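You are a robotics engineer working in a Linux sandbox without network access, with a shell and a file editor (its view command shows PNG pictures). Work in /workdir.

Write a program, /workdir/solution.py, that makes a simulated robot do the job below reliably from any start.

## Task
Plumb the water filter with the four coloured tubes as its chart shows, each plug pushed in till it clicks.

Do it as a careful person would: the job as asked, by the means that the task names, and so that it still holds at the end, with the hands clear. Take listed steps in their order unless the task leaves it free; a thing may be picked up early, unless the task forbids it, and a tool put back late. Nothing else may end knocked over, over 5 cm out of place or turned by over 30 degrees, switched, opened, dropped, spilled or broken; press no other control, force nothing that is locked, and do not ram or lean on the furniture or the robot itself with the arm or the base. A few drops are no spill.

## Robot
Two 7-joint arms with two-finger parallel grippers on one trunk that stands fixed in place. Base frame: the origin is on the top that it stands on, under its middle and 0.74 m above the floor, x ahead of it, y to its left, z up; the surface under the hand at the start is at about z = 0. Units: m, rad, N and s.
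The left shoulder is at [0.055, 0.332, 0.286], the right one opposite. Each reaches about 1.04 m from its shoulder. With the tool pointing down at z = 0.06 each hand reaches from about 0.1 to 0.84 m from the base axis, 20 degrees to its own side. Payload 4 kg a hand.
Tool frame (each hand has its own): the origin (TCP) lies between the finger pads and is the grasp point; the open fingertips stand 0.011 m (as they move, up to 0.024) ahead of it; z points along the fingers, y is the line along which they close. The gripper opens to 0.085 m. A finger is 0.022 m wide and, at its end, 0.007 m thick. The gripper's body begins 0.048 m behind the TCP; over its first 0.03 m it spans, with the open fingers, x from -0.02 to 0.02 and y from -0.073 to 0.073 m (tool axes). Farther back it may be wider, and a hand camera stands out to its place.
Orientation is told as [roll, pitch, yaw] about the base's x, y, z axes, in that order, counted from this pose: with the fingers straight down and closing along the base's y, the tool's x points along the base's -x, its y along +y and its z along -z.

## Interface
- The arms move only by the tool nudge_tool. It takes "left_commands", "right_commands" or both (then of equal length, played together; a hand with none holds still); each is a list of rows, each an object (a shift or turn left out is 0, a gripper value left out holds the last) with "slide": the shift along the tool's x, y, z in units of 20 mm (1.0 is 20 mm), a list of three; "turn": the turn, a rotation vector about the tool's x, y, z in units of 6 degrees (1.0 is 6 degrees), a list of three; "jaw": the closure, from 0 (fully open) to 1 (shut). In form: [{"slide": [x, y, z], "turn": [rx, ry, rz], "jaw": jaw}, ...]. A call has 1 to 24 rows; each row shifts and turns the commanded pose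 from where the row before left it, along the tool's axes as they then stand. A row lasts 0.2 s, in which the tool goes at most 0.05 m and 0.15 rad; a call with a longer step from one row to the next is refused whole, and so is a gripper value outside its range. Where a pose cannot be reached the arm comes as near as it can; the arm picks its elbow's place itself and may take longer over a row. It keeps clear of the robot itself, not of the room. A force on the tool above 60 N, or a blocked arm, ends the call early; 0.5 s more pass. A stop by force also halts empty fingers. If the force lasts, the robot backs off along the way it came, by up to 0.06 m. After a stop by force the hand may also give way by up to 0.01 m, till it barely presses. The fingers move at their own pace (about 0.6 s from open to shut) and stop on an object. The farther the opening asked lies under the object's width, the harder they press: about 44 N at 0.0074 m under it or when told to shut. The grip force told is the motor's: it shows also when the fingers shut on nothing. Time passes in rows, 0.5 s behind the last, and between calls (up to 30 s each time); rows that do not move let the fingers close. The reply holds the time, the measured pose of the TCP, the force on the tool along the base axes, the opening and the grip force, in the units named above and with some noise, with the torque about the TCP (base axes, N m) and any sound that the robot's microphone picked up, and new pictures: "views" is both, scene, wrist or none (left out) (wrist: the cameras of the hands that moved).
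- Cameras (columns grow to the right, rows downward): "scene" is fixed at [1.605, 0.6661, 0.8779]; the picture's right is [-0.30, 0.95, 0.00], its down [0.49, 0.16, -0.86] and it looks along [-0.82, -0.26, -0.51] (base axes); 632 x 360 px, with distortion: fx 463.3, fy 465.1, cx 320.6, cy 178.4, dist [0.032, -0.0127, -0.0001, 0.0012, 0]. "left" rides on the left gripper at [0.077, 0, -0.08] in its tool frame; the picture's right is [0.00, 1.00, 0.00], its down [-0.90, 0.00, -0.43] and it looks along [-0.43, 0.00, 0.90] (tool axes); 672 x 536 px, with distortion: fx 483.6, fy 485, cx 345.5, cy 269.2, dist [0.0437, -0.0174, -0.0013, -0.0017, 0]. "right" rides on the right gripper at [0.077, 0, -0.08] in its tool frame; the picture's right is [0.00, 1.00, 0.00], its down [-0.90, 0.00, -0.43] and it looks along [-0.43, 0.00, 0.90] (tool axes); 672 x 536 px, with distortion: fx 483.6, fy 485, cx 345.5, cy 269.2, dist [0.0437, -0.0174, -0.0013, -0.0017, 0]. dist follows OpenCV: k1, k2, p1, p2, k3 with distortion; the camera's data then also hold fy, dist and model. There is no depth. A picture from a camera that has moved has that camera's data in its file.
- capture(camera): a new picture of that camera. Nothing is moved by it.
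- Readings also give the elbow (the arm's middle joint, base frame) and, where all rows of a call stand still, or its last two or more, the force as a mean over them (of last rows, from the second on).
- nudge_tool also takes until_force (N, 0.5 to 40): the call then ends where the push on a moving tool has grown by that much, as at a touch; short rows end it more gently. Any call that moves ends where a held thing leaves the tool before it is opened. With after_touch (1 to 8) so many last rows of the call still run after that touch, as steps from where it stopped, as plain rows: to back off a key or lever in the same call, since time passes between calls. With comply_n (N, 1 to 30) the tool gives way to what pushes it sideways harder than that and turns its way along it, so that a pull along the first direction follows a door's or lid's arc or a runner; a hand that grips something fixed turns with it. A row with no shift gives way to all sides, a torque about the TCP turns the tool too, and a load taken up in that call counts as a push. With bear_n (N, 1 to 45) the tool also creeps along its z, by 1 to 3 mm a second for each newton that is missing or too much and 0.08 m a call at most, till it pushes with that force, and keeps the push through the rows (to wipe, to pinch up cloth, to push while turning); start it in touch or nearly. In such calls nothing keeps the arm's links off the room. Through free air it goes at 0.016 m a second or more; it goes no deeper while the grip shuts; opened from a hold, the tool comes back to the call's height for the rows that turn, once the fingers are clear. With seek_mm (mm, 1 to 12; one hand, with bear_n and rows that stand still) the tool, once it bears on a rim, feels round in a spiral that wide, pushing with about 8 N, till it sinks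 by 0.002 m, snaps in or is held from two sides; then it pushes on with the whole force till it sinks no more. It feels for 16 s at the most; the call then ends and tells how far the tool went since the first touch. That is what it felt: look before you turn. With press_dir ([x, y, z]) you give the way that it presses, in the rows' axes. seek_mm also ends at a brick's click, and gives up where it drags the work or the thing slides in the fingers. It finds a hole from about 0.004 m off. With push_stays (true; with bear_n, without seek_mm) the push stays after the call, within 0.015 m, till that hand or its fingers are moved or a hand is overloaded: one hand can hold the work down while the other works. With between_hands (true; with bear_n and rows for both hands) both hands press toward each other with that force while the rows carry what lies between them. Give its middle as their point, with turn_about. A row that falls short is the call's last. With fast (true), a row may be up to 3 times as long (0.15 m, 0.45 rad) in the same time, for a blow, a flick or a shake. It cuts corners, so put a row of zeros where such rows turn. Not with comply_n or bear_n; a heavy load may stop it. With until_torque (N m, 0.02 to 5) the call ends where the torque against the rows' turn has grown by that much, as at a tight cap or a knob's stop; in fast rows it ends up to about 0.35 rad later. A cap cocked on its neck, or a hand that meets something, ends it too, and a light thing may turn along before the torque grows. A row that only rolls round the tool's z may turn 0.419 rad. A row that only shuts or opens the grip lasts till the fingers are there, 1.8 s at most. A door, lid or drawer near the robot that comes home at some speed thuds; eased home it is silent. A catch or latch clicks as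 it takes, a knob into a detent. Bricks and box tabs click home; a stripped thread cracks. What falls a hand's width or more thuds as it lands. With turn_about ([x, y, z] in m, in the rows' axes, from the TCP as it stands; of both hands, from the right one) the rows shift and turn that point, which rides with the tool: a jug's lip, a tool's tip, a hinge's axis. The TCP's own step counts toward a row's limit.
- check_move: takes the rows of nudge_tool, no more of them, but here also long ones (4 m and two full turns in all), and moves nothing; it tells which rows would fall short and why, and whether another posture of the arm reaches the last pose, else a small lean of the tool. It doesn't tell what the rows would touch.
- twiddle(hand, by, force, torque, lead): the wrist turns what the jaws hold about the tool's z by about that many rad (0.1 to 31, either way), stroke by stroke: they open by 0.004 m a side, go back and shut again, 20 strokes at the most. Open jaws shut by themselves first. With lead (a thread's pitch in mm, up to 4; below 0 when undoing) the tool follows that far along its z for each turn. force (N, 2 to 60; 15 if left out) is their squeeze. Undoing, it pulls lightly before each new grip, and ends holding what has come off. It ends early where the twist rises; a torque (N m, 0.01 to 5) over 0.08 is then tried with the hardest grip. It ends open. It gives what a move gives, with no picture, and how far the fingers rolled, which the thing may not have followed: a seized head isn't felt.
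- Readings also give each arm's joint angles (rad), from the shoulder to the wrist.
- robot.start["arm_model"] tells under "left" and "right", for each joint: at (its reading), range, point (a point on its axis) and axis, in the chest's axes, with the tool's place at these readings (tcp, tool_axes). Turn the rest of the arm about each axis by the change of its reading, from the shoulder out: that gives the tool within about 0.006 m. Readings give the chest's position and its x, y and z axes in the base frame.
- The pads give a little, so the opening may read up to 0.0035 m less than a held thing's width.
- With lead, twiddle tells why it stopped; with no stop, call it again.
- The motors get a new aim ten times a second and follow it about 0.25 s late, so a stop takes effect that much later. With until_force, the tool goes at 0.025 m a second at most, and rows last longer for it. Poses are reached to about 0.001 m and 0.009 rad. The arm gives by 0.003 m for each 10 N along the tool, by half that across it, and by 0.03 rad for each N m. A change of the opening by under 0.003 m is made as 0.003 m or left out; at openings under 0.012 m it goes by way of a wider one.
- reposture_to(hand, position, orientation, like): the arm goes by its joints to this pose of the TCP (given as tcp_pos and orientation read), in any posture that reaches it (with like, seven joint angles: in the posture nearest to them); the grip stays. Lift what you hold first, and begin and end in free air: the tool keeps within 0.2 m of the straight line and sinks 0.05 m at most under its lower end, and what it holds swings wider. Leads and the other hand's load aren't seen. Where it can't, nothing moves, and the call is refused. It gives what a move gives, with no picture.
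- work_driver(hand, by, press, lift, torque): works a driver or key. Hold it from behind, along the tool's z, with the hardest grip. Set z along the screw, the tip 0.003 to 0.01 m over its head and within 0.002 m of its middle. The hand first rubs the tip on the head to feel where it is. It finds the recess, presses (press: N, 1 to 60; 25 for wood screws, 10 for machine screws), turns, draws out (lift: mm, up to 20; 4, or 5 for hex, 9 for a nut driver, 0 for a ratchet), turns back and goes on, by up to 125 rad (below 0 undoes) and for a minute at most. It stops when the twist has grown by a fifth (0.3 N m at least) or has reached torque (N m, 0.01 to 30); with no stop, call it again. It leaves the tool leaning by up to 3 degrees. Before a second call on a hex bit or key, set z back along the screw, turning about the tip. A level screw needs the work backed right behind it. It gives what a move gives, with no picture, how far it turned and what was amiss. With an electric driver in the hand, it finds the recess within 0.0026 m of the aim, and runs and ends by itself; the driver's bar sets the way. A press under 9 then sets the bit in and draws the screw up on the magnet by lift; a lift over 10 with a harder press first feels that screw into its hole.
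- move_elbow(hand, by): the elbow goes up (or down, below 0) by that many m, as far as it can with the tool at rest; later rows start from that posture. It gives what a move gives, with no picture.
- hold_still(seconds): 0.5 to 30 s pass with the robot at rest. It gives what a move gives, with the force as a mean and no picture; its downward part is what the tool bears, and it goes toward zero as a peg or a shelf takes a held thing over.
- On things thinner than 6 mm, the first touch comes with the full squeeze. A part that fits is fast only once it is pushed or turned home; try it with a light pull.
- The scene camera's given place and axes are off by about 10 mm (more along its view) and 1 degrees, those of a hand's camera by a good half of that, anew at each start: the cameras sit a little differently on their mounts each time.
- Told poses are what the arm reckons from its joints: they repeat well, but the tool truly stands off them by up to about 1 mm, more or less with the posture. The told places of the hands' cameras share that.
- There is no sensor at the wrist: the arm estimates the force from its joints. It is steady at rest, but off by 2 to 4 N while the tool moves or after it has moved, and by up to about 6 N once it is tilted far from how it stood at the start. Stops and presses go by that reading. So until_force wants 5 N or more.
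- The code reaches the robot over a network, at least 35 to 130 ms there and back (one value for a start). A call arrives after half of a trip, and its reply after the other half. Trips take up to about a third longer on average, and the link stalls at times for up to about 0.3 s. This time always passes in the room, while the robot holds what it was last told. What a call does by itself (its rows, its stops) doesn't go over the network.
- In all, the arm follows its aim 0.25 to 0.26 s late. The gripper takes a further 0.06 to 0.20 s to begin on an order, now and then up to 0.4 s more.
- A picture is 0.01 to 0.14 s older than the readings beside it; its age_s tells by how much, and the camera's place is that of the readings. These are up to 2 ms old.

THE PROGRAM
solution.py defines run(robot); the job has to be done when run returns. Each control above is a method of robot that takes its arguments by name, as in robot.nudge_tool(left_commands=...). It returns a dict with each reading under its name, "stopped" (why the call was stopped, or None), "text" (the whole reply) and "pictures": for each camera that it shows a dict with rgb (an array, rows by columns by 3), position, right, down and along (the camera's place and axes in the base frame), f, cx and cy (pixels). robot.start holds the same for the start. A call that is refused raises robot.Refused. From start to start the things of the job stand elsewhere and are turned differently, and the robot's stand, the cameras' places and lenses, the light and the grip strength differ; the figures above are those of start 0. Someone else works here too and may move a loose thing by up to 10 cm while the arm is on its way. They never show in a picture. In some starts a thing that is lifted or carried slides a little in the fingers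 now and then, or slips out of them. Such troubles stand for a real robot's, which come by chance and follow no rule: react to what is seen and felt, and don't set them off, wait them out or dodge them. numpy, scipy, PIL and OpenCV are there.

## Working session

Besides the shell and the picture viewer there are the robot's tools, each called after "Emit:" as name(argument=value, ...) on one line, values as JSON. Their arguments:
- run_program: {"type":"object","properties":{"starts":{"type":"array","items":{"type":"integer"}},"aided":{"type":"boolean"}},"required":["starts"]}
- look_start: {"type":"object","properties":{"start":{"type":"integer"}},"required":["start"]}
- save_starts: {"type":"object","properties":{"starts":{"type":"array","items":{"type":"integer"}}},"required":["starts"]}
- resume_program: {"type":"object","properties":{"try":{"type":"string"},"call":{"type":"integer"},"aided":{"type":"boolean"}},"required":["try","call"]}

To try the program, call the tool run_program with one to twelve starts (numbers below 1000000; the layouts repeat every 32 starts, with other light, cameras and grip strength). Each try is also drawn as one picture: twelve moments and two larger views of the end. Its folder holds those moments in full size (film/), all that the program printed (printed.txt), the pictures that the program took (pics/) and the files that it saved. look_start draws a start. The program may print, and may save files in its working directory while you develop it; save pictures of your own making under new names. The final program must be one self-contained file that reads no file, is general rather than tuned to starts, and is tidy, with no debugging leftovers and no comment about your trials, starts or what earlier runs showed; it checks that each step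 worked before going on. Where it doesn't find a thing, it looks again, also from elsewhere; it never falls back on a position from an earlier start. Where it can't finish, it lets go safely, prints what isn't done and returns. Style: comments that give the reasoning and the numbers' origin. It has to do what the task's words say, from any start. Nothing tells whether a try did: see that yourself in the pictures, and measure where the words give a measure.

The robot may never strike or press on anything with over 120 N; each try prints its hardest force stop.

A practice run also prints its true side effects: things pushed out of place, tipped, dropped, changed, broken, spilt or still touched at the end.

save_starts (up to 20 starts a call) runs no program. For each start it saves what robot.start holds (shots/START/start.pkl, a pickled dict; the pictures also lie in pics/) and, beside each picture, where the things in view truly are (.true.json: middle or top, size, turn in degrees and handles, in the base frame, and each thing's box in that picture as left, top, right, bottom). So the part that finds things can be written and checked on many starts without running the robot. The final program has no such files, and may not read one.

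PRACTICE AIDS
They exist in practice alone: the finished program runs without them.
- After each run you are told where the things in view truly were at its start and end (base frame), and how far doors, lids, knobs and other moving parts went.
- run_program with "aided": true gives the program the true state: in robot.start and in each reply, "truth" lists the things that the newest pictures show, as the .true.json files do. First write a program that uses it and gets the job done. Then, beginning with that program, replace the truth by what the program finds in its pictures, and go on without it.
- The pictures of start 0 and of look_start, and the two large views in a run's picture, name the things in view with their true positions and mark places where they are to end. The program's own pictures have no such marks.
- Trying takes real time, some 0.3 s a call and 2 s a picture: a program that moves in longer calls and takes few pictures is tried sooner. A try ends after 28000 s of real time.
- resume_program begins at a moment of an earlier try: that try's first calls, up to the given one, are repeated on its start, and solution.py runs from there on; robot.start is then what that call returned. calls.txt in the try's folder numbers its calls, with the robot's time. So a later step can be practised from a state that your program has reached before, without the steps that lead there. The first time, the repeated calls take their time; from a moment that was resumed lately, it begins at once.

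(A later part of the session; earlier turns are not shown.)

```bash
cd /workdir && sed -n 126,560p solution.py
```

```text
def log_colour(rgb, blur):
    """Log RGB: light and colour cast then only add a constant. The 10 keeps dark noise down."""
    return np.log(cv2.GaussianBlur(rgb.astype(np.float32), (0, 0), blur) + 10)


# ---------------------------------------------------------------- finding the filter roughly

# Coloured patches as (middle, ways to white next to it, log colour against that white, weight).
LABELS = [((-0.017, y, 0.152), [(0, 0, 0.055), (0, 0, -0.045)], colour, 2.0) for y, colour in
          ((-0.12, (-1.0, -1.0, -1.0)), (0.0, (-0.12, -0.5, -1.2)), (0.12, (-1.0, -0.25, -0.25)))]
SWATCHES = [((CHART_X, -0.177, z), [(0, -0.026, 0)], colour, 1.0) for z, colour in
            ((0.323, (-0.2, -1.6, -1.6)), (0.299, (0.0, -0.15, -1.8)),
             (0.275, (-1.6, -0.4, -1.1)), (0.251, (-1.6, -0.85, 0.0)))]
SPOTS = ([(s, [(0, 0.02, 0), (0, -0.02, 0), (0, 0, 0.017)], (-1.0, -1.0, -1.0), 0.7) for s in SOCKETS]
         + [(d, [(0, 0.014, 0), (0, -0.014, 0)], (-1.0, -1.0, -1.0), 0.4) for d in DOTS])


def patch_score(view, image, poses, patches):
    """How well the patches show at each pose (x, y, z, yaw) of the filter. A hidden patch only
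    fails to add its share, so an arm in front of the filter does no harm."""
    cos, sin = np.cos(poses[:, 3]), np.sin(poses[:, 3])

    def colour_at(p):
        placed = poses[:, :3] + np.c_[cos * p[0] - sin * p[1], sin * p[0] + cos * p[1], np.full(len(poses), p[2])]
        return view.sample(image, placed)

    shade_counts_half = np.eye(3) - 0.5 / 3
    total = 0
    for middle, ways, colour, weight in patches:
        expected = shade_counts_half @ colour
        inner = colour_at(middle)
        shares = []
        for way in ways:
            seen = np.nan_to_num(inner - colour_at(np.add(middle, way))) @ shade_counts_half
            size = np.linalg.norm(seen, axis=1) + 1e-6
            strength = np.tanh(2.5 * size / np.linalg.norm(expected))
            shares.append(strength * np.clip((seen @ unit(expected) / size - 0.6) / 0.35, 0, 1))
        total = total + weight * np.min(shares, axis=0)
    facing = (view.position[0] - poses[:, 0]) * cos + (view.position[1] - poses[:, 1]) * sin > 0.05
    return total * facing


def refine_place(view, image, pose):
    """A shrinking random search round a pose of the filter; gives the best pose and its score."""
    random = np.random.default_rng(0)
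    for spread, count in ((1.0, 5000), (0.4, 1500), (0.15, 500)):
        guesses = np.vstack([pose, pose + spread * random.normal(size=(count, 4)) * (0.015, 0.015, 0.012, 0.1)])
        scores = patch_score(view, image, guesses, LABELS + SWATCHES + SPOTS)
        pose = guesses[scores.argmax()]
    return pose, scores.max()


def locate_filter(picture):
    """The filter's frame to a few centimetres, or None. A grid over everything within reach is tried
    on the big labels, then its best places are refined on all marks. The height is left free by
    3 cm, since a camera's axes may be a degree off. Half of the marks' weight must show."""
    view = View(picture)
    grid = np.stack(np.meshgrid(np.arange(0.1, 1.0, 0.02), np.arange(-0.9, 0.9, 0.02), (-0.025, 0, 0.025),
                                np.radians(np.arange(0, 360, 8))), -1).reshape(-1, 4)
    scores = patch_score(view, log_colour(view.rgb, 1.5), grid, LABELS)
    image = log_colour(view.rgb, 0.7)
    found = []
    for _ in range(25):
        pose = grid[scores.argmax()]
        scores[np.abs((grid - pose) / (0.035, 0.035, 0.03, 0.2)).max(axis=1) < 1] = 0
        found.append(refine_place(view, image, pose))
    pose, score = max(found, key=lambda f: f[1])
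    return Frame(*pose[[0, 1, 3]]) if score > 9.5 else None


# ---------------------------------------------------------------- sockets and calibration

def rim_pixels(view, shade, socket, reach, least):
    """Pixels on the rim of a socket's disc, sought within reach of where it should be; None unless
    that share (least) of the rim shows. shade is the picture's log brightness."""
    angles = np.linspace(0, 2 * np.pi, 60, endpoint=False)
    spokes = np.outer(np.cos(angles), Y) + np.outer(np.sin(angles), Z)
    steps = np.arange(-reach, reach + 1e-6, 0.0007)
    centres = socket + np.array([y * Y + z * Z for y in steps for z in steps])
    inner, outer = (view.sample(shade, centres[:, None] + (DISC_RADIUS + d) * spokes) for d in (-0.0013, 0.0013))
    centre = centres[np.clip(np.nan_to_num(outer - inner), 0, 0.4).sum(axis=1).argmax()]

    radii = DISC_RADIUS + np.linspace(-0.0025, 0.0025, 51)
    profile = np.exp(np.nan_to_num(view.sample(shade, centre + radii[:, None, None] * spokes)))
    dark, light = profile[:8].mean(axis=0), profile[-8:].mean(axis=0)
    # The rim lies where the brightness is half way from the disc's to the face's.
    rim = radii[-1] - 0.005 * np.clip((profile - dark) / np.maximum(light - dark, 1e-3), 0, 1).mean(axis=0)
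    good = (light > 1.3 * dark) & (dark > 5) & (np.abs(rim - DISC_RADIUS) < 0.0012)
    if good.mean() < least:
        return None
    terms = np.c_[spokes[:, 1:], np.ones(len(angles))]
    circle = least_squares(lambda c: (terms @ c - rim)[good], (0, 0, DISC_RADIUS), loss="cauchy", f_scale=0.0002).x
    good &= np.abs(terms @ circle - rim) < 0.0005
    return view.project(centre + rim[good, None] * spokes[good]) if good.mean() >= least else None


def find_rims(view, reach, least):
    """The rims in a view as (socket number, rays in the camera's axes) for each socket that shows."""
    shade = np.log(cv2.GaussianBlur(view.rgb.astype(np.float32).mean(axis=2), (0, 0), 0.6) + 2)
    rims = []
    for number, socket in enumerate(SOCKETS):
        pixels = rim_pixels(view, shade, socket, reach, least)
        if pixels is not None:
            rims.append((number, np.array([view.ray(p) for p in pixels]) @ view.axes))
    return rims


def rim_errors(position, axes, rims):
    """By how many mm the rays miss their rims on the face."""
    errors = []
    for number, rays in rims:
        rays = rays @ axes.T
        hits = position - rays * (position[0] / rays[:, :1])
        errors.append(1000 * (np.linalg.norm(hits - SOCKETS[number], axis=1) - DISC_RADIUS))
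    return np.concatenate(errors)


def socket_shift(view):
    """Where the sockets are in a view against where they should be: the arm stands off its reckoning
    by up to a millimetre, and differently in each posture."""
    rims = find_rims(view, 0.003, 0.4)
    if not rims:
        return np.zeros(3)
    return least_squares(lambda s: np.r_[0.5 * rim_errors(view.position - s / 1000, view.axes, rims), s],
                         np.zeros(3)).x / 1000


def finger_column(view, point):
    """The picture's column about which the fingers are symmetric, in the rows of a point between them."""
    column, row = view.project(point).astype(int)
    slopes = np.diff(log_colour(view.rgb, 1.0)[row - 12:row + 12].mean(axis=2), axis=1)
    mirrored = sum(np.convolve(slope, slope) for slope in slopes)[2 * column - 120:2 * column + 120]
    return column - 60 + (mirrored.argmin() + 1) / 2


def calibrate(sightings, frame):
    """The filter's frame, the camera's mount and the typical miss (mm) that explain sightings from
    several sides: (picture, rims, a point between the fingers in the base frame, its column).
    The mount is held near nought by its stated scatter: 6 mm, more along the view, and 0.6 degrees."""
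    def errors(numbers):
        placed, mount = Frame(*numbers[:3]), numbers[3:]
        parts = [mount / (0.006, 0.006, 0.012, 0.01, 0.01, 0.01)]
        for picture, rims, point, column in sightings:
            view = View(picture, placed, mount)
            # The points of one rim err together, so that they count as a few only.
            parts.append(0.5 * rim_errors(view.position, view.axes, rims))
            parts.append(view.project(placed.from_base(point))[:1] - column)
        return np.concatenate(parts)

    fit = least_squares(errors, np.r_[frame.numbers, np.zeros(6)], x_scale=0.01, loss="soft_l1", f_scale=0.5)
    return Frame(*fit.x[:3]), fit.x[3:], 2 * np.median(np.abs(fit.fun))


# ---------------------------------------------------------------- plugs in pictures

# A plug along its axis, from the middle of its eight-sided body: (from, to, radius there, radius there).
BODY = (-0.012, 0.012, 0.00866, 0.00866)
COLLAR = (-0.020, -0.012, 0.005, 0.006)
TUBE_END = (-0.028, -0.020, 0.003, 0.003)
TIP, STEM_RADIUS = 0.029, 0.00315       # the white stem
LYING = 0.008                           # the axis' height on the table: half the body's 16 mm across flats
FACING = turn(np.pi * Z)                # the axes of a plug that points at the face
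TABLE = np.mgrid[0.01:0.27:0.005, -0.28:0.34:0.005, 0:1].reshape(3, -1).T


def tint_maps(view):
    """How surely each pixel shows each tube's colour, and how surely white; NaN behind the fingers.
    Log colour ratios are taken against the table's, which cancels light and cast; each ramp is
    centred half way from the table to its colour."""
    image = log_colour(view.rgb, 0.8)
    image[view.blind > 0] = np.nan
    table = view.sample(image, TABLE)
    image -= np.nanmedian(table if np.isfinite(table).sum() > 100 else image.reshape(-1, 3), axis=0)
    redder, less_blue = image[..., 0] - image[..., 1], image[..., 1] - image[..., 2]
    yellower = less_blue - 1.5 * redder + 0.3 * image.mean(axis=2)
    colours = np.dstack([ramp(redder, 0.2, 0.5),
                         ramp(yellower, 0.25, 0.55) * ramp(redder, -0.42, -0.25),
                         ramp(-redder, 0.25, 0.5) * ramp(less_blue - redder, 0.15, 0.45),
                         ramp(-less_blue, 0.45, 0.7)])
    return colours, ramp(-redder - less_blue, 0.2, 0.35) * (1 - colours.max(axis=2))


def own_and_others(view, colour):
    """Where a tube's colour shows, and where other tubes do, which may hide it."""
    colours = view.tints[0]
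    return np.ascontiguousarray(colours[..., colour]), np.delete(colours, colour, axis=2).max(axis=2)


def mean_seen(samples):
    """The mean over the views (the first axis) that see each place."""
    return np.nansum(samples, axis=0) / np.maximum(np.isfinite(samples).sum(axis=0), 1)


class Plug:
    """A plug: the number of its colour, the middle of its body, and axes with x toward its tip."""

    def __init__(self, colour, middle, axes, match=0.0):
        self.colour, self.middle, self.axes, self.match = colour, middle, axes, match

    def at(self, local):
        return self.middle + np.asarray(local) @ self.axes.T

    @property
    def yaw(self):
        """The hand's yaw that goes with the plug; nought when it points at the face."""
        return np.arctan2(-self.axes[1, 0], -self.axes[0, 0])


def axes_along(way):
    """Axes with x along a way and y level."""
    across = unit(np.cross(Z, way))
    return np.c_[unit(way), across, np.cross(unit(way), across)]


def spots(along, across):
    """Points on a plug, from millimetres along its axis and to both sides of it."""
    return np.array([(a, side * b, 0) for a in along for b in across for side in (1, -1)]) / 1000


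def match_plugs(views, colour, places):
    """The level plugs of a colour that show at some places, best match first. A plug is a wide patch
    of colour with its tube behind it and its stem ahead; what another tube hides counts half."""
    headings = np.array([turn(a * Z) for a in np.radians(np.arange(0, 360, 7.5))])
    own, others = zip(*[own_and_others(view, colour) for view in views])
    shown = [a + 0.5 * b for a, b in zip(own, others)]
    stem = [view.tints[1] + 0.5 * b for view, b in zip(views, others)]

    def share(images, pattern):
        points = places[:, None, None] + pattern @ headings.transpose(0, 2, 1)
        return mean_seen([view.sample(image, points) for view, image in zip(views, images)]).mean(axis=-1)

    beside = np.vstack([spots((18, 23), (0, 5)), spots((-20, -26), (8,)), spots((-8, 8), (12,))])
    match = (0.4 * share(shown, spots((-10, -5, 0, 5, 10), (2, 6.5)))
             + 0.25 * share(shown, spots((-16, -22, -28), (1,)))
             + 0.35 * share(stem, spots((19, 22, 25), (1,))) - 0.5 * share(own, beside))
    # One view alone tells no height; then the table is the likeliest.
    match -= 0.5 * np.abs(places[:, 2:] - LYING)
    found = []
    while match.size and match.max() > 0.55:
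        place, heading = np.unravel_index(match.argmax(), match.shape)
        found.append(Plug(colour, places[place], headings[heading], match.max()))
        match[np.linalg.norm((places - places[place]) * (1, 1, 0.5), axis=1) < 0.015] = 0
    return found


def outside(view, plug, part, pixels):
    """By how many pixels these lie outside the outline of a part of a plug."""
    angles = (np.arange(8) + 0.5) * np.pi / 4 if part is BODY else np.arange(16) * np.pi / 8
    corners = np.vstack([np.c_[np.full(len(angles), end), radius * np.cos(angles), radius * np.sin(angles)]
                         for end, radius in zip(part[:2], part[2:])])
    sides = ConvexHull(view.project(plug.at(corners)), qhull_options="QJ").equations
    return (pixels @ sides[:, :2].T + sides[:, 2]).max(axis=1)


def outline_band(view, plug, soft):
    """The pixels round a plug's outline, on a grid of 0.6 mm: how much of its colour each shows, how
    far it counts, and the blur in pixels. soft is that blur in mm."""
    scale = view.focal[0] / np.linalg.norm(plug.middle - view.position) / 1000
    blur = soft * scale + 1
    pixels = view.project(plug.middle) + scale * np.mgrid[-30:30:0.6, -30:30:0.6].reshape(2, -1).T
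    edge = np.minimum(outside(view, plug, BODY, pixels), outside(view, plug, COLLAR, pixels))
    # Where the tube leaves the plug its course is unknown, so only a short piece of it counts.
    onward = outside(view, plug, (-0.05, -0.03, 0.005, 0.004), pixels)
    pixels = pixels[(np.abs(edge) < 2 * blur + scale) & ((onward > 0) | (edge < 0))]
    own, others = own_and_others(view, plug.colour)
    seen = read_pixels(cv2.GaussianBlur(np.nan_to_num(own), (0, 0), blur / 2.5), pixels)
    return pixels, np.nan_to_num(seen), np.nan_to_num(1 - read_pixels(others, pixels)), blur


def fit_plug(views, guess, shift, spin):
    """Lays the plug's outline over its colour in some views. shift (m) and spin (rad) are how far it may
    be from the guess along and about the guess's axes. A seventh number widens the outline by some
    pixels, as colours bleed. The match is the share of the outline that fits in the worst view."""
    def placed(numbers):
        return Plug(guess.colour, guess.at(numbers[:3] * shift), guess.axes @ turn(numbers[3:6] * spin))

    def misfits(numbers):
        plug = placed(numbers)
        for view, (pixels, seen, weight, blur) in zip(views, bands):
            edge = np.min([outside(view, plug, part, pixels) for part in (BODY, COLLAR, TUBE_END)], axis=0)
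            yield weight * (ramp(0.5 * numbers[6] - edge, -blur, blur) - seen)

    def errors(numbers):
        # Neighbouring pixels err together: the 0.6 makes a whole outline count as four edges good to 0.3 mm.
        misfit = np.concatenate(list(misfits(numbers)))
        return np.r_[0.6 * misfit / (1 + (misfit / 0.4) ** 2) ** 0.25, numbers]

    numbers = np.zeros(7)
    for soft in (1.5, 0.4):
        bands = [outline_band(view, placed(numbers), soft) for view in views]
        numbers = least_squares(errors, numbers, ftol=1e-3, max_nfev=20).x
    plug = placed(numbers)
    plug.match = min((np.mean(np.abs(misfit[band[2] > 0.5]) < 0.4) for misfit, band in zip(misfits(numbers), bands)
                      if np.sum(band[2] > 0.5) > 300), default=0.0)
    return plug


def plug_edges():
    """Short pieces (both ends) of a plug's edges that show from behind and above, between the fingers."""
    def corner(along, radius, degrees):
        return np.array([along, radius * np.cos(np.radians(degrees)), radius * np.sin(np.radians(degrees))])

    back, front, radius = BODY[:3]
    edges = [(corner(front, radius, a), corner(front, radius, a + 45)) for a in (22.5, 67.5, 112.5)]
    edges += [(corner(back, radius, a), corner(back, radius, a + 45)) for a in (22.5, 67.5, 112.5, 202.5, 292.5)]
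    edges += [(corner(back, radius, a), corner(front, radius, a)) for a in (67.5, 112.5)]
    edges += [(corner(TIP, STEM_RADIUS, a), corner(TIP, STEM_RADIUS, a + 30)) for a in (45, 75, 105)]
    return np.array([(a + share * (b - a), a + (share + 0.01) * (b - a))
                     for a, b in edges for share in np.arange(0.15, 0.9, 0.14)])


def fit_edges(view, guess, shift, spin):
    """Like fit_plug, for a plug in the hand: the fingers hide its outline there, but its facets show.
    A shrinking random search lays their edges on steps of colour; the match is the mean step."""
    image = log_colour(view.rgb, 0.9)
    pieces = plug_edges()
    along = np.diff(view.project(guess.at(pieces)), axis=1)[:, 0]
    across = 1.3 * along[:, ::-1] * (1, -1) / np.linalg.norm(along, axis=1, keepdims=True)
    random, best = np.random.default_rng(0), np.zeros(6)
    for spread, count in ((1.0, 4000), (0.4, 1200), (0.15, 600), (0.06, 300)):
        guesses = np.vstack([best, best + spread * random.normal(size=(count, 6))])
        turned = pieces[:, 0] @ Rotation.from_rotvec(guesses[:, 3:] * spin).as_matrix().transpose(0, 2, 1)
        pixels = view.project(guess.at(turned + guesses[:, None, :3] * shift))
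        steps = np.linalg.norm(read_pixels(image, pixels + across) - read_pixels(image, pixels - across), axis=2)
        scores = np.sqrt(np.nan_to_num(steps)).mean(axis=1) - 0.004 * (guesses ** 2).sum(axis=1)
        best = guesses[scores.argmax()]
    return Plug(guess.colour, guess.at(best[:3] * shift), guess.axes @ turn(best[3:] * spin), scores.max())


# ---------------------------------------------------------------- the tubes in space

CELL = np.array([0.0015, 0.0015, 0.003])
HOME = 0.0105                           # how far before the face the middle of a plug is once it has clicked


def plug_at_socket(colour, socket, out=0.0):
    return Plug(colour, SOCKETS[socket] + (HOME + out) * X, FACING)


class Scene:
    """The tubes before the face as a cloud of coloured points: of a grid over the table, those points
    stay that show a tube in every view that sees them, and mostly the same one."""

    def __init__(self, views):
        self.views = []
        self.stems = np.empty((0, 3))     # they are white, so that they have to be added plug by plug
        self.points = np.mgrid[0.002:0.34:CELL[0], -0.40:0.36:CELL[1], 0.002:0.066:CELL[2]].reshape(3, -1).T
        self.add(*views)

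    def add(self, *views):
        for view in views:
            self.views.append(view)
            self.points = self.points[~(view.sample(view.tints[0].max(axis=2), self.points) < 0.5)]
        seen = np.array([view.sample(view.tints[0], self.points) for view in self.views])
        shares = mean_seen(seen)
        # What only one view sees is taken to lie on the table; else things beside the filter would show here.
        kept = (shares.max(axis=1) > 0.55) & ((np.isfinite(seen[..., 0]).sum(axis=0) > 1) | (self.points[:, 2] < 0.015))
        self.points, self.colours = self.points[kept], shares[kept].argmax(axis=1)

    def add_stem(self, plug):
        """Fills a plug's stem with points, which reach as high over it as the cloud does over a tube."""
        stem = np.mgrid[BODY[1]:TIP:0.002, -0.003:0.0031:0.002, -0.003:0.006:0.002].reshape(3, -1).T
        self.stems = np.vstack([self.stems, plug.at(stem)])

    def cloud(self, colour):
        return cKDTree(self.points[self.colours == colour])

    def shows_in(self, socket, colours, unseen):
        """Whether these colours cover the place of a plug in a socket, however deep that is in.
        unseen is the answer if no view shows that place."""
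        body = SOCKETS[socket] + spots((14, 17, 20), (2, 5))
        seen = np.array([view.sample(view.tints[0], body)[:, colours].max(axis=1) for view in self.views])
        return mean_seen(seen).mean() > 0.6 if np.isfinite(seen).any(axis=0).all() else unseen

    def rough_plugs(self, colour, plugged):
        """The plugs of a colour but for those in some sockets, best match first. A plug's body fills
        a ball of 8 mm, which a tube does by half at most."""
        cloud = self.cloud(colour)
        filled = cloud.query_ball_point(cloud.data, 0.008, return_length=True) * CELL.prod() / (4.19 * 0.008 ** 3)
        places = cloud.data[(filled > 0.6) & (cloud.data[:, 2] < 0.055)]
        for socket in plugged:
            places = places[np.linalg.norm((places - SOCKETS[socket]) * (0.6, 1, 0.7), axis=1) > 0.025]
        return match_plugs(self.views, colour, places[::len(places) // 1500 + 1])

    def views_of(self, plug):
        """The two views nearest to a plug among those that show it."""
        corners = plug.at(spots((-20, 12), (8,)))
        shown = [view for view in self.views if np.isfinite(view.sample(view.tints[1], corners)).all()]
        return sorted(shown, key=lambda view: np.linalg.norm(view.position - plug.middle))[:2]

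    def trace(self, plug):
        """Places on a plug's tube, 6 mm apart and told like plugs, as far as it can be followed. Where
        another tube hides it, it is taken to go straight on."""
        cloud = self.cloud(plug.colour)
        path, way, hidden = [plug.at(COLLAR[0] * X)], -plug.axes[:, 0], 0
        while hidden < 5 and len(path) < 70:
            ahead = path[-1] + 0.006 * way
            near = cloud.data[cloud.query_ball_point(ahead, 0.007)]
            hidden = hidden + 1 if len(near) < 8 else 0
            if not hidden:
                off = near.mean(axis=0) - ahead
                ahead += off - (off @ way) * way
            way = unit(way + unit(ahead - path[-1]) * (1, 1, 0.5))
            path.append(ahead)
        path = path[:len(path) - hidden]
        return [Plug(plug.colour, here, axes_along(before - after))
                for before, here, after in zip(path, path[2:], path[4:])]

    def under(self, plug, colour):
        """The numbers of the places on a plug's half of its tube where the top of the cloud has another colour."""
        columns = cKDTree(self.points[:, :2])
        numbers = []
        for number, place in enumerate(self.trace(plug)[:36]):
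            column = sorted(columns.query_ball_point(place.middle[:2], 0.003), key=lambda n: -self.points[n, 2])
            if np.sum(self.colours[column[:12]] == colour) > 8:
                numbers.append(number)
        return numbers

    def depth_in(self, colour, places):
        """How deep some places lie in the loop of a tube, seen from above."""
        sides = ConvexHull(self.cloud(colour).data[:, :2]).equations
        return -(places[..., :2] @ sides[:, :2].T + sides[:, 2]).max(axis=-1)

    def cuts(self, colour, places, goal):
        """How deep the straight ways from some places to a goal cut into the loop of a tube."""
        return self.depth_in(colour, goal + np.linspace(0, 1, 15)[:, None, None] * (places - goal)).max(axis=0)


# ---------------------------------------------------------------- the arm

class Trouble(Exception):
    """A step that could not be done."""


# What the arm keeps off, as boxes (low corner, high corner) in the filter's frame.
```

Emit:
run_program(starts=[287,288,289,290,291,309,314,317,305,312,313,318])

```text
start 287: the program ran to its end; ended at 662 s after 401 calls; force stops 0; side effects: none; picture: runs/054_start287/film.png
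truly, at the start (base frame, m): red tube middle [0.701, 0.425, 0.004]; red tube plug middle [0.582, 0.438, 0.008], turned 65.0 degrees; red tube plug middle [0.617, 0.51, 0.008], turned 65.0 degrees; yellow tube middle [0.557, 0.194, 0.005]; yellow tube plug middle [0.484, 0.29, 0.008], turned 17.0 degrees; yellow tube plug middle [0.574, 0.316, 0.008], turned 11.0 degrees; green tube middle [0.871, 0.492, 0.004]; green tube plug middle [0.754, 0.466, 0.008], turned 83.0 degrees; green tube plug middle [0.764, 0.545, 0.008], turned 83.0 degrees; blue tube middle [0.587, 0.303, 0.004]; blue tube plug middle [0.483, 0.362, 0.008], turned 41.0 degrees; blue tube plug middle [0.543, 0.415, 0.008], turned 41.0 degrees
truly, at the end (base frame, m): red tube middle [0.513, 0.305, 0.026]; red tube plug middle [0.374, 0.314, 0.04], turned 45.0 degrees; red tube plug middle [0.508, 0.448, 0.04], turned 44.0 degrees; yellow tube middle [0.558, 0.348, 0.022]; yellow tube plug middle [0.423, 0.363, 0.04], turned 45.0 degrees; yellow tube plug middle [0.545, 0.484, 0.04], turned 43.0 degrees; green tube middle [0.603, 0.394, 0.029]; green tube plug middle [0.46, 0.4, 0.04], turned 45.0 degrees; green tube plug middle [0.593, 0.533, 0.04], turned 45.0 degrees; blue tube middle [0.724, 0.508, 0.032]; blue tube plug middle [0.629, 0.569, 0.04], turned 44.0 degrees; blue tube plug middle [0.678, 0.618, 0.04], turned 44.0 degrees
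All eight plugs are home.

start 288: the program ran to its end; ended at 609 s after 349 calls; force stops 0; side effects: none; picture: runs/054_start288/film.png
truly, at the start (base frame, m): red tube middle [0.749, 0.393, 0.004]; red tube plug middle [0.63, 0.399, 0.008], turned 68.0 degrees; red tube plug middle [0.66, 0.473, 0.008], turned 68.0 degrees; yellow tube middle [0.542, 0.228, 0.004]; yellow tube plug middle [0.423, 0.246, 0.008], turned 61.0 degrees; yellow tube plug middle [0.462, 0.317, 0.008], turned 61.0 degrees; green tube middle [0.835, 0.465, 0.004]; green tube plug middle [0.721, 0.501, 0.008], turned 53.0 degrees; green tube plug middle [0.77, 0.565, 0.008], turned 53.0 degrees; blue tube middle [0.654, 0.282, 0.004]; blue tube plug middle [0.538, 0.31, 0.008], turned 57.0 degrees; blue tube plug middle [0.582, 0.377, 0.008], turned 57.0 degrees
truly, at the end (base frame, m): red tube middle [0.514, 0.308, 0.022]; red tube plug middle [0.374, 0.314, 0.04], turned 45.0 degrees; red tube plug middle [0.508, 0.448, 0.04], turned 45.0 degrees; yellow tube middle [0.559, 0.349, 0.023]; yellow tube plug middle [0.423, 0.363, 0.04], turned 45.0 degrees; yellow tube plug middle [0.545, 0.485, 0.04], turned 45.0 degrees; green tube middle [0.6, 0.391, 0.026]; green tube plug middle [0.46, 0.4, 0.04], turned 45.0 degrees; green tube plug middle [0.593, 0.533, 0.04], turned 45.0 degrees; blue tube middle [0.733, 0.516, 0.023]; blue tube plug middle [0.63, 0.57, 0.04], turned 45.0 degrees; blue tube plug middle [0.678, 0.618, 0.04], turned 45.0 degrees
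All eight plugs are home.

start 289: the program ran to its end; ended at 697 s after 411 calls; force stops 0; side effects: none; picture: runs/054_start289/film.png
truly, at the start (base frame, m): red tube middle [0.652, 0.287, 0.004]; red tube plug middle [0.556, 0.364, 0.008], turned 34.0 degrees; red tube plug middle [0.631, 0.405, 0.008], turned 29.0 degrees; yellow tube middle [0.501, 0.205, 0.004]; yellow tube plug middle [0.39, 0.249, 0.008], turned 49.0 degrees; yellow tube plug middle [0.443, 0.309, 0.008], turned 49.0 degrees; green tube middle [0.756, 0.376, 0.004]; green tube plug middle [0.656, 0.443, 0.008], turned 36.0 degrees; green tube plug middle [0.721, 0.491, 0.008], turned 36.0 degrees; blue tube middle [0.626, 0.309, 0.009]; blue tube plug middle [0.506, 0.306, 0.008], turned 69.0 degrees; blue tube plug middle [0.538, 0.397, 0.008], turned 64.0 degrees
truly, at the end (base frame, m): red tube middle [0.514, 0.307, 0.022]; red tube plug middle [0.374, 0.314, 0.04], turned 45.0 degrees; red tube plug middle [0.508, 0.448, 0.04], turned 45.0 degrees; yellow tube middle [0.559, 0.349, 0.023]; yellow tube plug middle [0.423, 0.363, 0.04], turned 45.0 degrees; yellow tube plug middle [0.545, 0.485, 0.04], turned 44.0 degrees; green tube middle [0.6, 0.392, 0.026]; green tube plug middle [0.46, 0.4, 0.04], turned 45.0 degrees; green tube plug middle [0.593, 0.533, 0.04], turned 45.0 degrees; blue tube middle [0.734, 0.517, 0.025]; blue tube plug middle [0.63, 0.569, 0.04], turned 44.0 degrees; blue tube plug middle [0.678, 0.618, 0.04], turned 45.0 degrees
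All eight plugs are home.

start 290: the program ran to its end; ended at 660 s after 393 calls; force stops 0; side effects: none; picture: runs/054_start290/film.png
truly, at the start (base frame, m): red tube middle [0.716, 0.402, 0.004]; red tube plug middle [0.604, 0.424, 0.008], turned 66.0 degrees; red tube plug middle [0.637, 0.497, 0.008], turned 66.0 degrees; yellow tube middle [0.579, 0.168, 0.004]; yellow tube plug middle [0.467, 0.211, 0.008], turned 49.0 degrees; yellow tube plug middle [0.52, 0.272, 0.008], turned 49.0 degrees; green tube middle [0.827, 0.421, 0.004]; green tube plug middle [0.718, 0.47, 0.008], turned 46.0 degrees; green tube plug middle [0.773, 0.528, 0.008], turned 46.0 degrees; blue tube middle [0.569, 0.299, 0.004]; blue tube plug middle [0.461, 0.35, 0.008], turned 45.0 degrees; blue tube plug middle [0.518, 0.407, 0.008], turned 45.0 degrees
truly, at the end (base frame, m): red tube middle [0.51, 0.303, 0.022]; red tube plug middle [0.375, 0.314, 0.04], turned 45.0 degrees; red tube plug middle [0.508, 0.448, 0.04], turned 45.0 degrees; yellow tube middle [0.559, 0.349, 0.024]; yellow tube plug middle [0.423, 0.363, 0.04], turned 45.0 degrees; yellow tube plug middle [0.545, 0.484, 0.04], turned 44.0 degrees; green tube middle [0.6, 0.391, 0.027]; green tube plug middle [0.46, 0.4, 0.04], turned 45.0 degrees; green tube plug middle [0.593, 0.533, 0.04], turned 45.0 degrees; blue tube middle [0.733, 0.516, 0.023]; blue tube plug middle [0.63, 0.569, 0.04], turned 45.0 degrees; blue tube plug middle [0.678, 0.618, 0.04], turned 45.0 degrees
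All eight plugs are home.

start 291: the program ran to its end; ended at 639 s after 368 calls; force stops 0; side effects: none; picture: runs/054_start291/film.png
truly, at the start (base frame, m): red tube middle [0.674, 0.358, 0.004]; red tube plug middle [0.596, 0.449, 0.008], turned 21.0 degrees; red tube plug middle [0.671, 0.478, 0.008], turned 21.0 degrees; yellow tube middle [0.654, 0.226, 0.004]; yellow tube plug middle [0.539, 0.257, 0.008], turned 55.0 degrees; yellow tube plug middle [0.584, 0.323, 0.008], turned 55.0 degrees; green tube middle [0.788, 0.475, 0.004]; green tube plug middle [0.684, 0.535, 0.008], turned 41.0 degrees; green tube plug middle [0.745, 0.587, 0.008], turned 41.0 degrees; blue tube middle [0.584, 0.267, 0.008]; blue tube plug middle [0.48, 0.323, 0.008], turned 39.0 degrees; blue tube plug middle [0.542, 0.374, 0.008], turned 40.0 degrees
truly, at the end (base frame, m): red tube middle [0.515, 0.307, 0.025]; red tube plug middle [0.375, 0.314, 0.04], turned 46.0 degrees; red tube plug middle [0.508, 0.448, 0.04], turned 44.0 degrees; yellow tube middle [0.559, 0.349, 0.022]; yellow tube plug middle [0.423, 0.363, 0.04], turned 45.0 degrees; yellow tube plug middle [0.545, 0.485, 0.04], turned 45.0 degrees; green tube middle [0.6, 0.391, 0.028]; green tube plug middle [0.46, 0.4, 0.04], turned 45.0 degrees; green tube plug middle [0.593, 0.533, 0.04], turned 45.0 degrees; blue tube middle [0.734, 0.521, 0.028]; blue tube plug middle [0.63, 0.569, 0.04], turned 44.0 degrees; blue tube plug middle [0.678, 0.618, 0.04], turned 45.0 degrees
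All eight plugs are home.

start 309: the program ran to its end; ended at 796 s after 452 calls; force stops 0; side effects: none; picture: runs/054_start309/film.png
truly, at the start (base frame, m): red tube middle [0.418, -0.683, 0.004]; red tube plug middle [0.456, -0.57, 0.008], turned -38.0 degrees; red tube plug middle [0.519, -0.62, 0.008], turned -38.0 degrees; yellow tube middle [0.24, -0.578, 0.006]; yellow tube plug middle [0.3, -0.477, 0.008], turned -50.0 degrees; yellow tube plug middle [0.345, -0.526, 0.008], turned -43.0 degrees; green tube middle [0.524, -0.813, 0.004]; green tube plug middle [0.517, -0.693, 0.008], turned -16.0 degrees; green tube plug middle [0.594, -0.716, 0.008], turned -16.0 degrees; blue tube middle [0.322, -0.56, 0.006]; blue tube plug middle [0.361, -0.438, 0.008], turned -50.0 degrees; blue tube plug middle [0.41, -0.501, 0.008], turned -51.0 degrees
truly, at the end (base frame, m): red tube middle [0.342, -0.48, 0.026]; red tube plug middle [0.35, -0.339, 0.04], turned -45.0 degrees; red tube plug middle [0.483, -0.473, 0.04], turned -45.0 degrees; yellow tube middle [0.381, -0.521, 0.023]; yellow tube plug middle [0.398, -0.388, 0.04], turned -44.0 degrees; yellow tube plug middle [0.519, -0.51, 0.04], turned -46.0 degrees; green tube middle [0.427, -0.565, 0.028]; green tube plug middle [0.435, -0.425, 0.04], turned -45.0 degrees; green tube plug middle [0.568, -0.558, 0.04], turned -45.0 degrees; blue tube middle [0.576, -0.714, 0.029]; blue tube plug middle [0.605, -0.594, 0.04], turned -46.0 degrees; blue tube plug middle [0.654, -0.643, 0.04], turned -45.0 degrees
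All eight plugs are home.

start 314: the program ran to its end; ended at 696 s after 414 calls; force stops 0; side effects: none; picture: runs/054_start314/film.png
truly, at the start (base frame, m): red tube middle [0.432, -0.719, 0.004]; red tube plug middle [0.449, -0.6, 0.008], turned -28.0 degrees; red tube plug middle [0.52, -0.637, 0.008], turned -28.0 degrees; yellow tube middle [0.228, -0.522, 0.004]; yellow tube plug middle [0.258, -0.406, 0.008], turned -34.0 degrees; yellow tube plug middle [0.324, -0.452, 0.008], turned -34.0 degrees; green tube middle [0.602, -0.782, 0.004]; green tube plug middle [0.617, -0.663, 0.008], turned -27.0 degrees; green tube plug middle [0.689, -0.699, 0.008], turned -27.0 degrees; blue tube middle [0.34, -0.563, 0.004]; blue tube plug middle [0.389, -0.454, 0.008], turned -44.0 degrees; blue tube plug middle [0.447, -0.51, 0.008], turned -44.0 degrees
truly, at the end (base frame, m): red tube middle [0.343, -0.479, 0.023]; red tube plug middle [0.35, -0.339, 0.04], turned -45.0 degrees; red tube plug middle [0.483, -0.473, 0.04], turned -45.0 degrees; yellow tube middle [0.384, -0.524, 0.025]; yellow tube plug middle [0.398, -0.388, 0.04], turned -45.0 degrees; yellow tube plug middle [0.52, -0.509, 0.04], turned -45.0 degrees; green tube middle [0.423, -0.557, 0.028]; green tube plug middle [0.435, -0.425, 0.04], turned -45.0 degrees; green tube plug middle [0.568, -0.558, 0.04], turned -45.0 degrees; blue tube middle [0.55, -0.697, 0.023]; blue tube plug middle [0.604, -0.595, 0.04], turned -46.0 degrees; blue tube plug middle [0.653, -0.643, 0.04], turned -46.0 degrees
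All eight plugs are home.

start 317: the program ran to its end; ended at 756 s after 479 calls; force stops 0; side effects: none; picture: runs/054_start317/film.png
truly, at the start (base frame, m): red tube middle [0.401, -0.67, 0.004]; red tube plug middle [0.461, -0.567, 0.008], turned -50.0 degrees; red tube plug middle [0.513, -0.628, 0.008], turned -49.0 degrees; yellow tube middle [0.256, -0.463, 0.004]; yellow tube plug middle [0.299, -0.352, 0.008], turned -41.0 degrees; yellow tube plug middle [0.36, -0.404, 0.008], turned -40.0 degrees; green tube middle [0.519, -0.785, 0.004]; green tube plug middle [0.555, -0.67, 0.008], turned -37.0 degrees; green tube plug middle [0.619, -0.718, 0.008], turned -37.0 degrees; blue tube middle [0.306, -0.563, 0.004]; blue tube plug middle [0.375, -0.465, 0.008], turned -55.0 degrees; blue tube plug middle [0.421, -0.53, 0.008], turned -55.0 degrees
truly, at the end (base frame, m): red tube middle [0.343, -0.479, 0.022]; red tube plug middle [0.35, -0.339, 0.04], turned -45.0 degrees; yellow tube middle [0.384, -0.524, 0.024]; yellow tube plug middle [0.398, -0.388, 0.04], turned -45.0 degrees; green tube middle [0.427, -0.566, 0.026]; green tube plug middle [0.435, -0.425, 0.04], turned -45.0 degrees; green tube plug middle [0.567, -0.558, 0.04], turned -45.0 degrees; blue tube middle [0.552, -0.698, 0.023]; blue tube plug middle [0.605, -0.594, 0.04], turned -45.0 degrees; blue tube plug middle [0.654, -0.643, 0.04], turned -45.0 degrees; chrome dome cover middle [0.74, -0.825, 0.016], turned -45.0 degrees; new cartridge middle [0.69, -0.904, 0.039], turned -45.0 degrees; worn cartridge middle [0.817, -0.791, 0.039], turned -45.0 degrees; brass ring nut middle [0.698, -1.002, 0.008], turned -45.0 degrees
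All eight plugs are home.

start 305: the program ran to its end; ended at 834 s after 492 calls; force stops 0; side effects: none; picture: runs/054_start305/film.png
truly, at the start (base frame, m): red tube middle [0.705, 0.375, 0.007]; red tube plug middle [0.704, 0.492, 0.008], turned -16.0 degrees; red tube plug middle [0.726, 0.477, 0.008], turned 11.0 degrees; yellow tube middle [0.58, 0.154, 0.004]; yellow tube plug middle [0.478, 0.215, 0.008], turned 40.0 degrees; yellow tube plug middle [0.539, 0.266, 0.008], turned 40.0 degrees; green tube middle [0.782, 0.452, 0.004]; green tube plug middle [0.715, 0.552, 0.008], turned 17.0 degrees; green tube plug middle [0.792, 0.57, 0.008], turned 13.0 degrees; blue tube middle [0.665, 0.378, 0.004]; blue tube plug middle [0.552, 0.413, 0.008], turned 52.0 degrees; blue tube plug middle [0.598, 0.48, 0.008], turned 52.0 degrees
truly, at the end (base frame, m): red tube middle [0.514, 0.308, 0.022]; red tube plug middle [0.374, 0.314, 0.04], turned 45.0 degrees; red tube plug middle [0.508, 0.448, 0.04], turned 45.0 degrees; yellow tube middle [0.559, 0.349, 0.023]; yellow tube plug middle [0.423, 0.363, 0.04], turned 45.0 degrees; yellow tube plug middle [0.545, 0.485, 0.04], turned 44.0 degrees; green tube middle [0.602, 0.393, 0.026]; green tube plug middle [0.46, 0.4, 0.04], turned 45.0 degrees; green tube plug middle [0.593, 0.533, 0.04], turned 45.0 degrees; blue tube middle [0.733, 0.516, 0.023]; blue tube plug middle [0.63, 0.57, 0.04], turned 44.0 degrees; blue tube plug middle [0.678, 0.618, 0.04], turned 45.0 degrees
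All eight plugs are home.

start 312: the program ran to its end; ended at 690 s after 400 calls; force stops 0; side effects: none; picture: runs/054_start312/film.png
truly, at the start (base frame, m): red tube middle [0.669, 0.272, 0.006]; red tube plug middle [0.581, 0.347, 0.008], turned 30.0 degrees; red tube plug middle [0.631, 0.384, 0.008], turned 37.0 degrees; yellow tube middle [0.461, 0.155, 0.004]; yellow tube plug middle [0.384, 0.246, 0.008], turned 20.0 degrees; yellow tube plug middle [0.459, 0.274, 0.008], turned 20.0 degrees; green tube middle [0.828, 0.543, 0.004]; green tube plug middle [0.709, 0.548, 0.008], turned 68.0 degrees; green tube plug middle [0.739, 0.622, 0.008], turned 68.0 degrees; blue tube middle [0.601, 0.323, 0.004]; blue tube plug middle [0.483, 0.336, 0.008], turned 62.0 degrees; blue tube plug middle [0.516, 0.409, 0.008], turned 64.0 degrees
truly, at the end (base frame, m): red tube middle [0.515, 0.308, 0.024]; red tube plug middle [0.508, 0.448, 0.04], turned -135.0 degrees; red tube plug middle [0.374, 0.314, 0.04], turned -135.0 degrees; yellow tube middle [0.56, 0.348, 0.028]; yellow tube plug middle [0.423, 0.363, 0.04], turned 46.0 degrees; yellow tube plug middle [0.545, 0.485, 0.04], turned 44.0 degrees; green tube middle [0.6, 0.392, 0.026]; green tube plug middle [0.46, 0.4, 0.04], turned 45.0 degrees; green tube plug middle [0.593, 0.533, 0.04], turned 45.0 degrees; blue tube middle [0.733, 0.516, 0.023]; blue tube plug middle [0.63, 0.57, 0.04], turned 44.0 degrees; blue tube plug middle [0.678, 0.618, 0.04], turned 45.0 degrees
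All eight plugs are home.

start 313: the program ran to its end; ended at 875 s after 508 calls; force stops 0; side effects: none; picture: runs/054_start313/film.png
truly, at the start (base frame, m): red tube middle [0.436, -0.609, 0.006]; red tube plug middle [0.503, -0.529, 0.01], turned 153.0 degrees; red tube plug middle [0.535, -0.561, 0.008], turned 104.0 degrees; yellow tube middle [0.272, -0.442, 0.004]; yellow tube plug middle [0.318, -0.333, 0.008], turned -42.0 degrees; yellow tube plug middle [0.377, -0.385, 0.008], turned -43.0 degrees; green tube middle [0.544, -0.689, 0.004]; green tube plug middle [0.641, -0.618, 0.008], turned -73.0 degrees; green tube plug middle [0.664, -0.695, 0.008], turned -73.0 degrees; blue tube middle [0.366, -0.497, 0.004]; blue tube plug middle [0.446, -0.404, 0.008], turned -58.0 degrees; blue tube plug middle [0.48, -0.476, 0.008], turned -59.0 degrees
truly, at the end (base frame, m): red tube middle [0.379, -0.446, 0.025]; red tube plug middle [0.385, -0.304, 0.04], turned -44.0 degrees; red tube plug middle [0.519, -0.437, 0.04], turned -45.0 degrees; yellow tube middle [0.419, -0.488, 0.022]; yellow tube plug middle [0.434, -0.353, 0.04], turned -45.0 degrees; yellow tube plug middle [0.555, -0.474, 0.04], turned -46.0 degrees; green tube middle [0.458, -0.523, 0.027]; green tube plug middle [0.47, -0.39, 0.04], turned -45.0 degrees; green tube plug middle [0.603, -0.522, 0.04], turned -46.0 degrees; blue tube middle [0.587, -0.663, 0.023]; blue tube plug middle [0.64, -0.559, 0.04], turned -45.0 degrees; blue tube plug middle [0.689, -0.608, 0.04], turned -45.0 degrees
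All eight plugs are home.

start 318: the program ran to its end; ended at 1214 s after 706 calls; force stops 0; side effects: none; picture: runs/054_start318/film.png
truly, at the start (base frame, m): red tube middle [0.724, 0.439, 0.004]; red tube plug middle [0.606, 0.423, 0.008], turned 78.0 degrees; red tube plug middle [0.623, 0.502, 0.008], turned 78.0 degrees; yellow tube middle [0.505, 0.133, 0.004]; yellow tube plug middle [0.428, 0.225, 0.008], turned 20.0 degrees; yellow tube plug middle [0.503, 0.252, 0.008], turned 20.0 degrees; green tube middle [0.825, 0.572, 0.004]; green tube plug middle [0.707, 0.554, 0.008], turned 80.0 degrees; green tube plug middle [0.721, 0.632, 0.008], turned 80.0 degrees; blue tube middle [0.588, 0.331, 0.004]; blue tube plug middle [0.469, 0.346, 0.008], turned 63.0 degrees; blue tube plug middle [0.505, 0.417, 0.008], turned 63.0 degrees
truly, at the end (base frame, m): red tube middle [0.517, 0.311, 0.022]; red tube plug middle [0.375, 0.314, 0.04], turned 46.0 degrees; red tube plug middle [0.508, 0.448, 0.04], turned 45.0 degrees; yellow tube middle [0.57, 0.365, 0.029]; yellow tube plug middle [0.424, 0.363, 0.04], turned 46.0 degrees; yellow tube plug middle [0.545, 0.485, 0.04], turned 45.0 degrees; green tube middle [0.579, 0.388, 0.035]; green tube plug middle [0.46, 0.4, 0.04], turned 45.0 degrees; green tube plug middle [0.593, 0.533, 0.04], turned 44.0 degrees; blue tube middle [0.725, 0.508, 0.024]; blue tube plug middle [0.63, 0.569, 0.04], turned 44.0 degrees; blue tube plug middle [0.679, 0.618, 0.04], turned 45.0 degrees
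All eight plugs are home.
```

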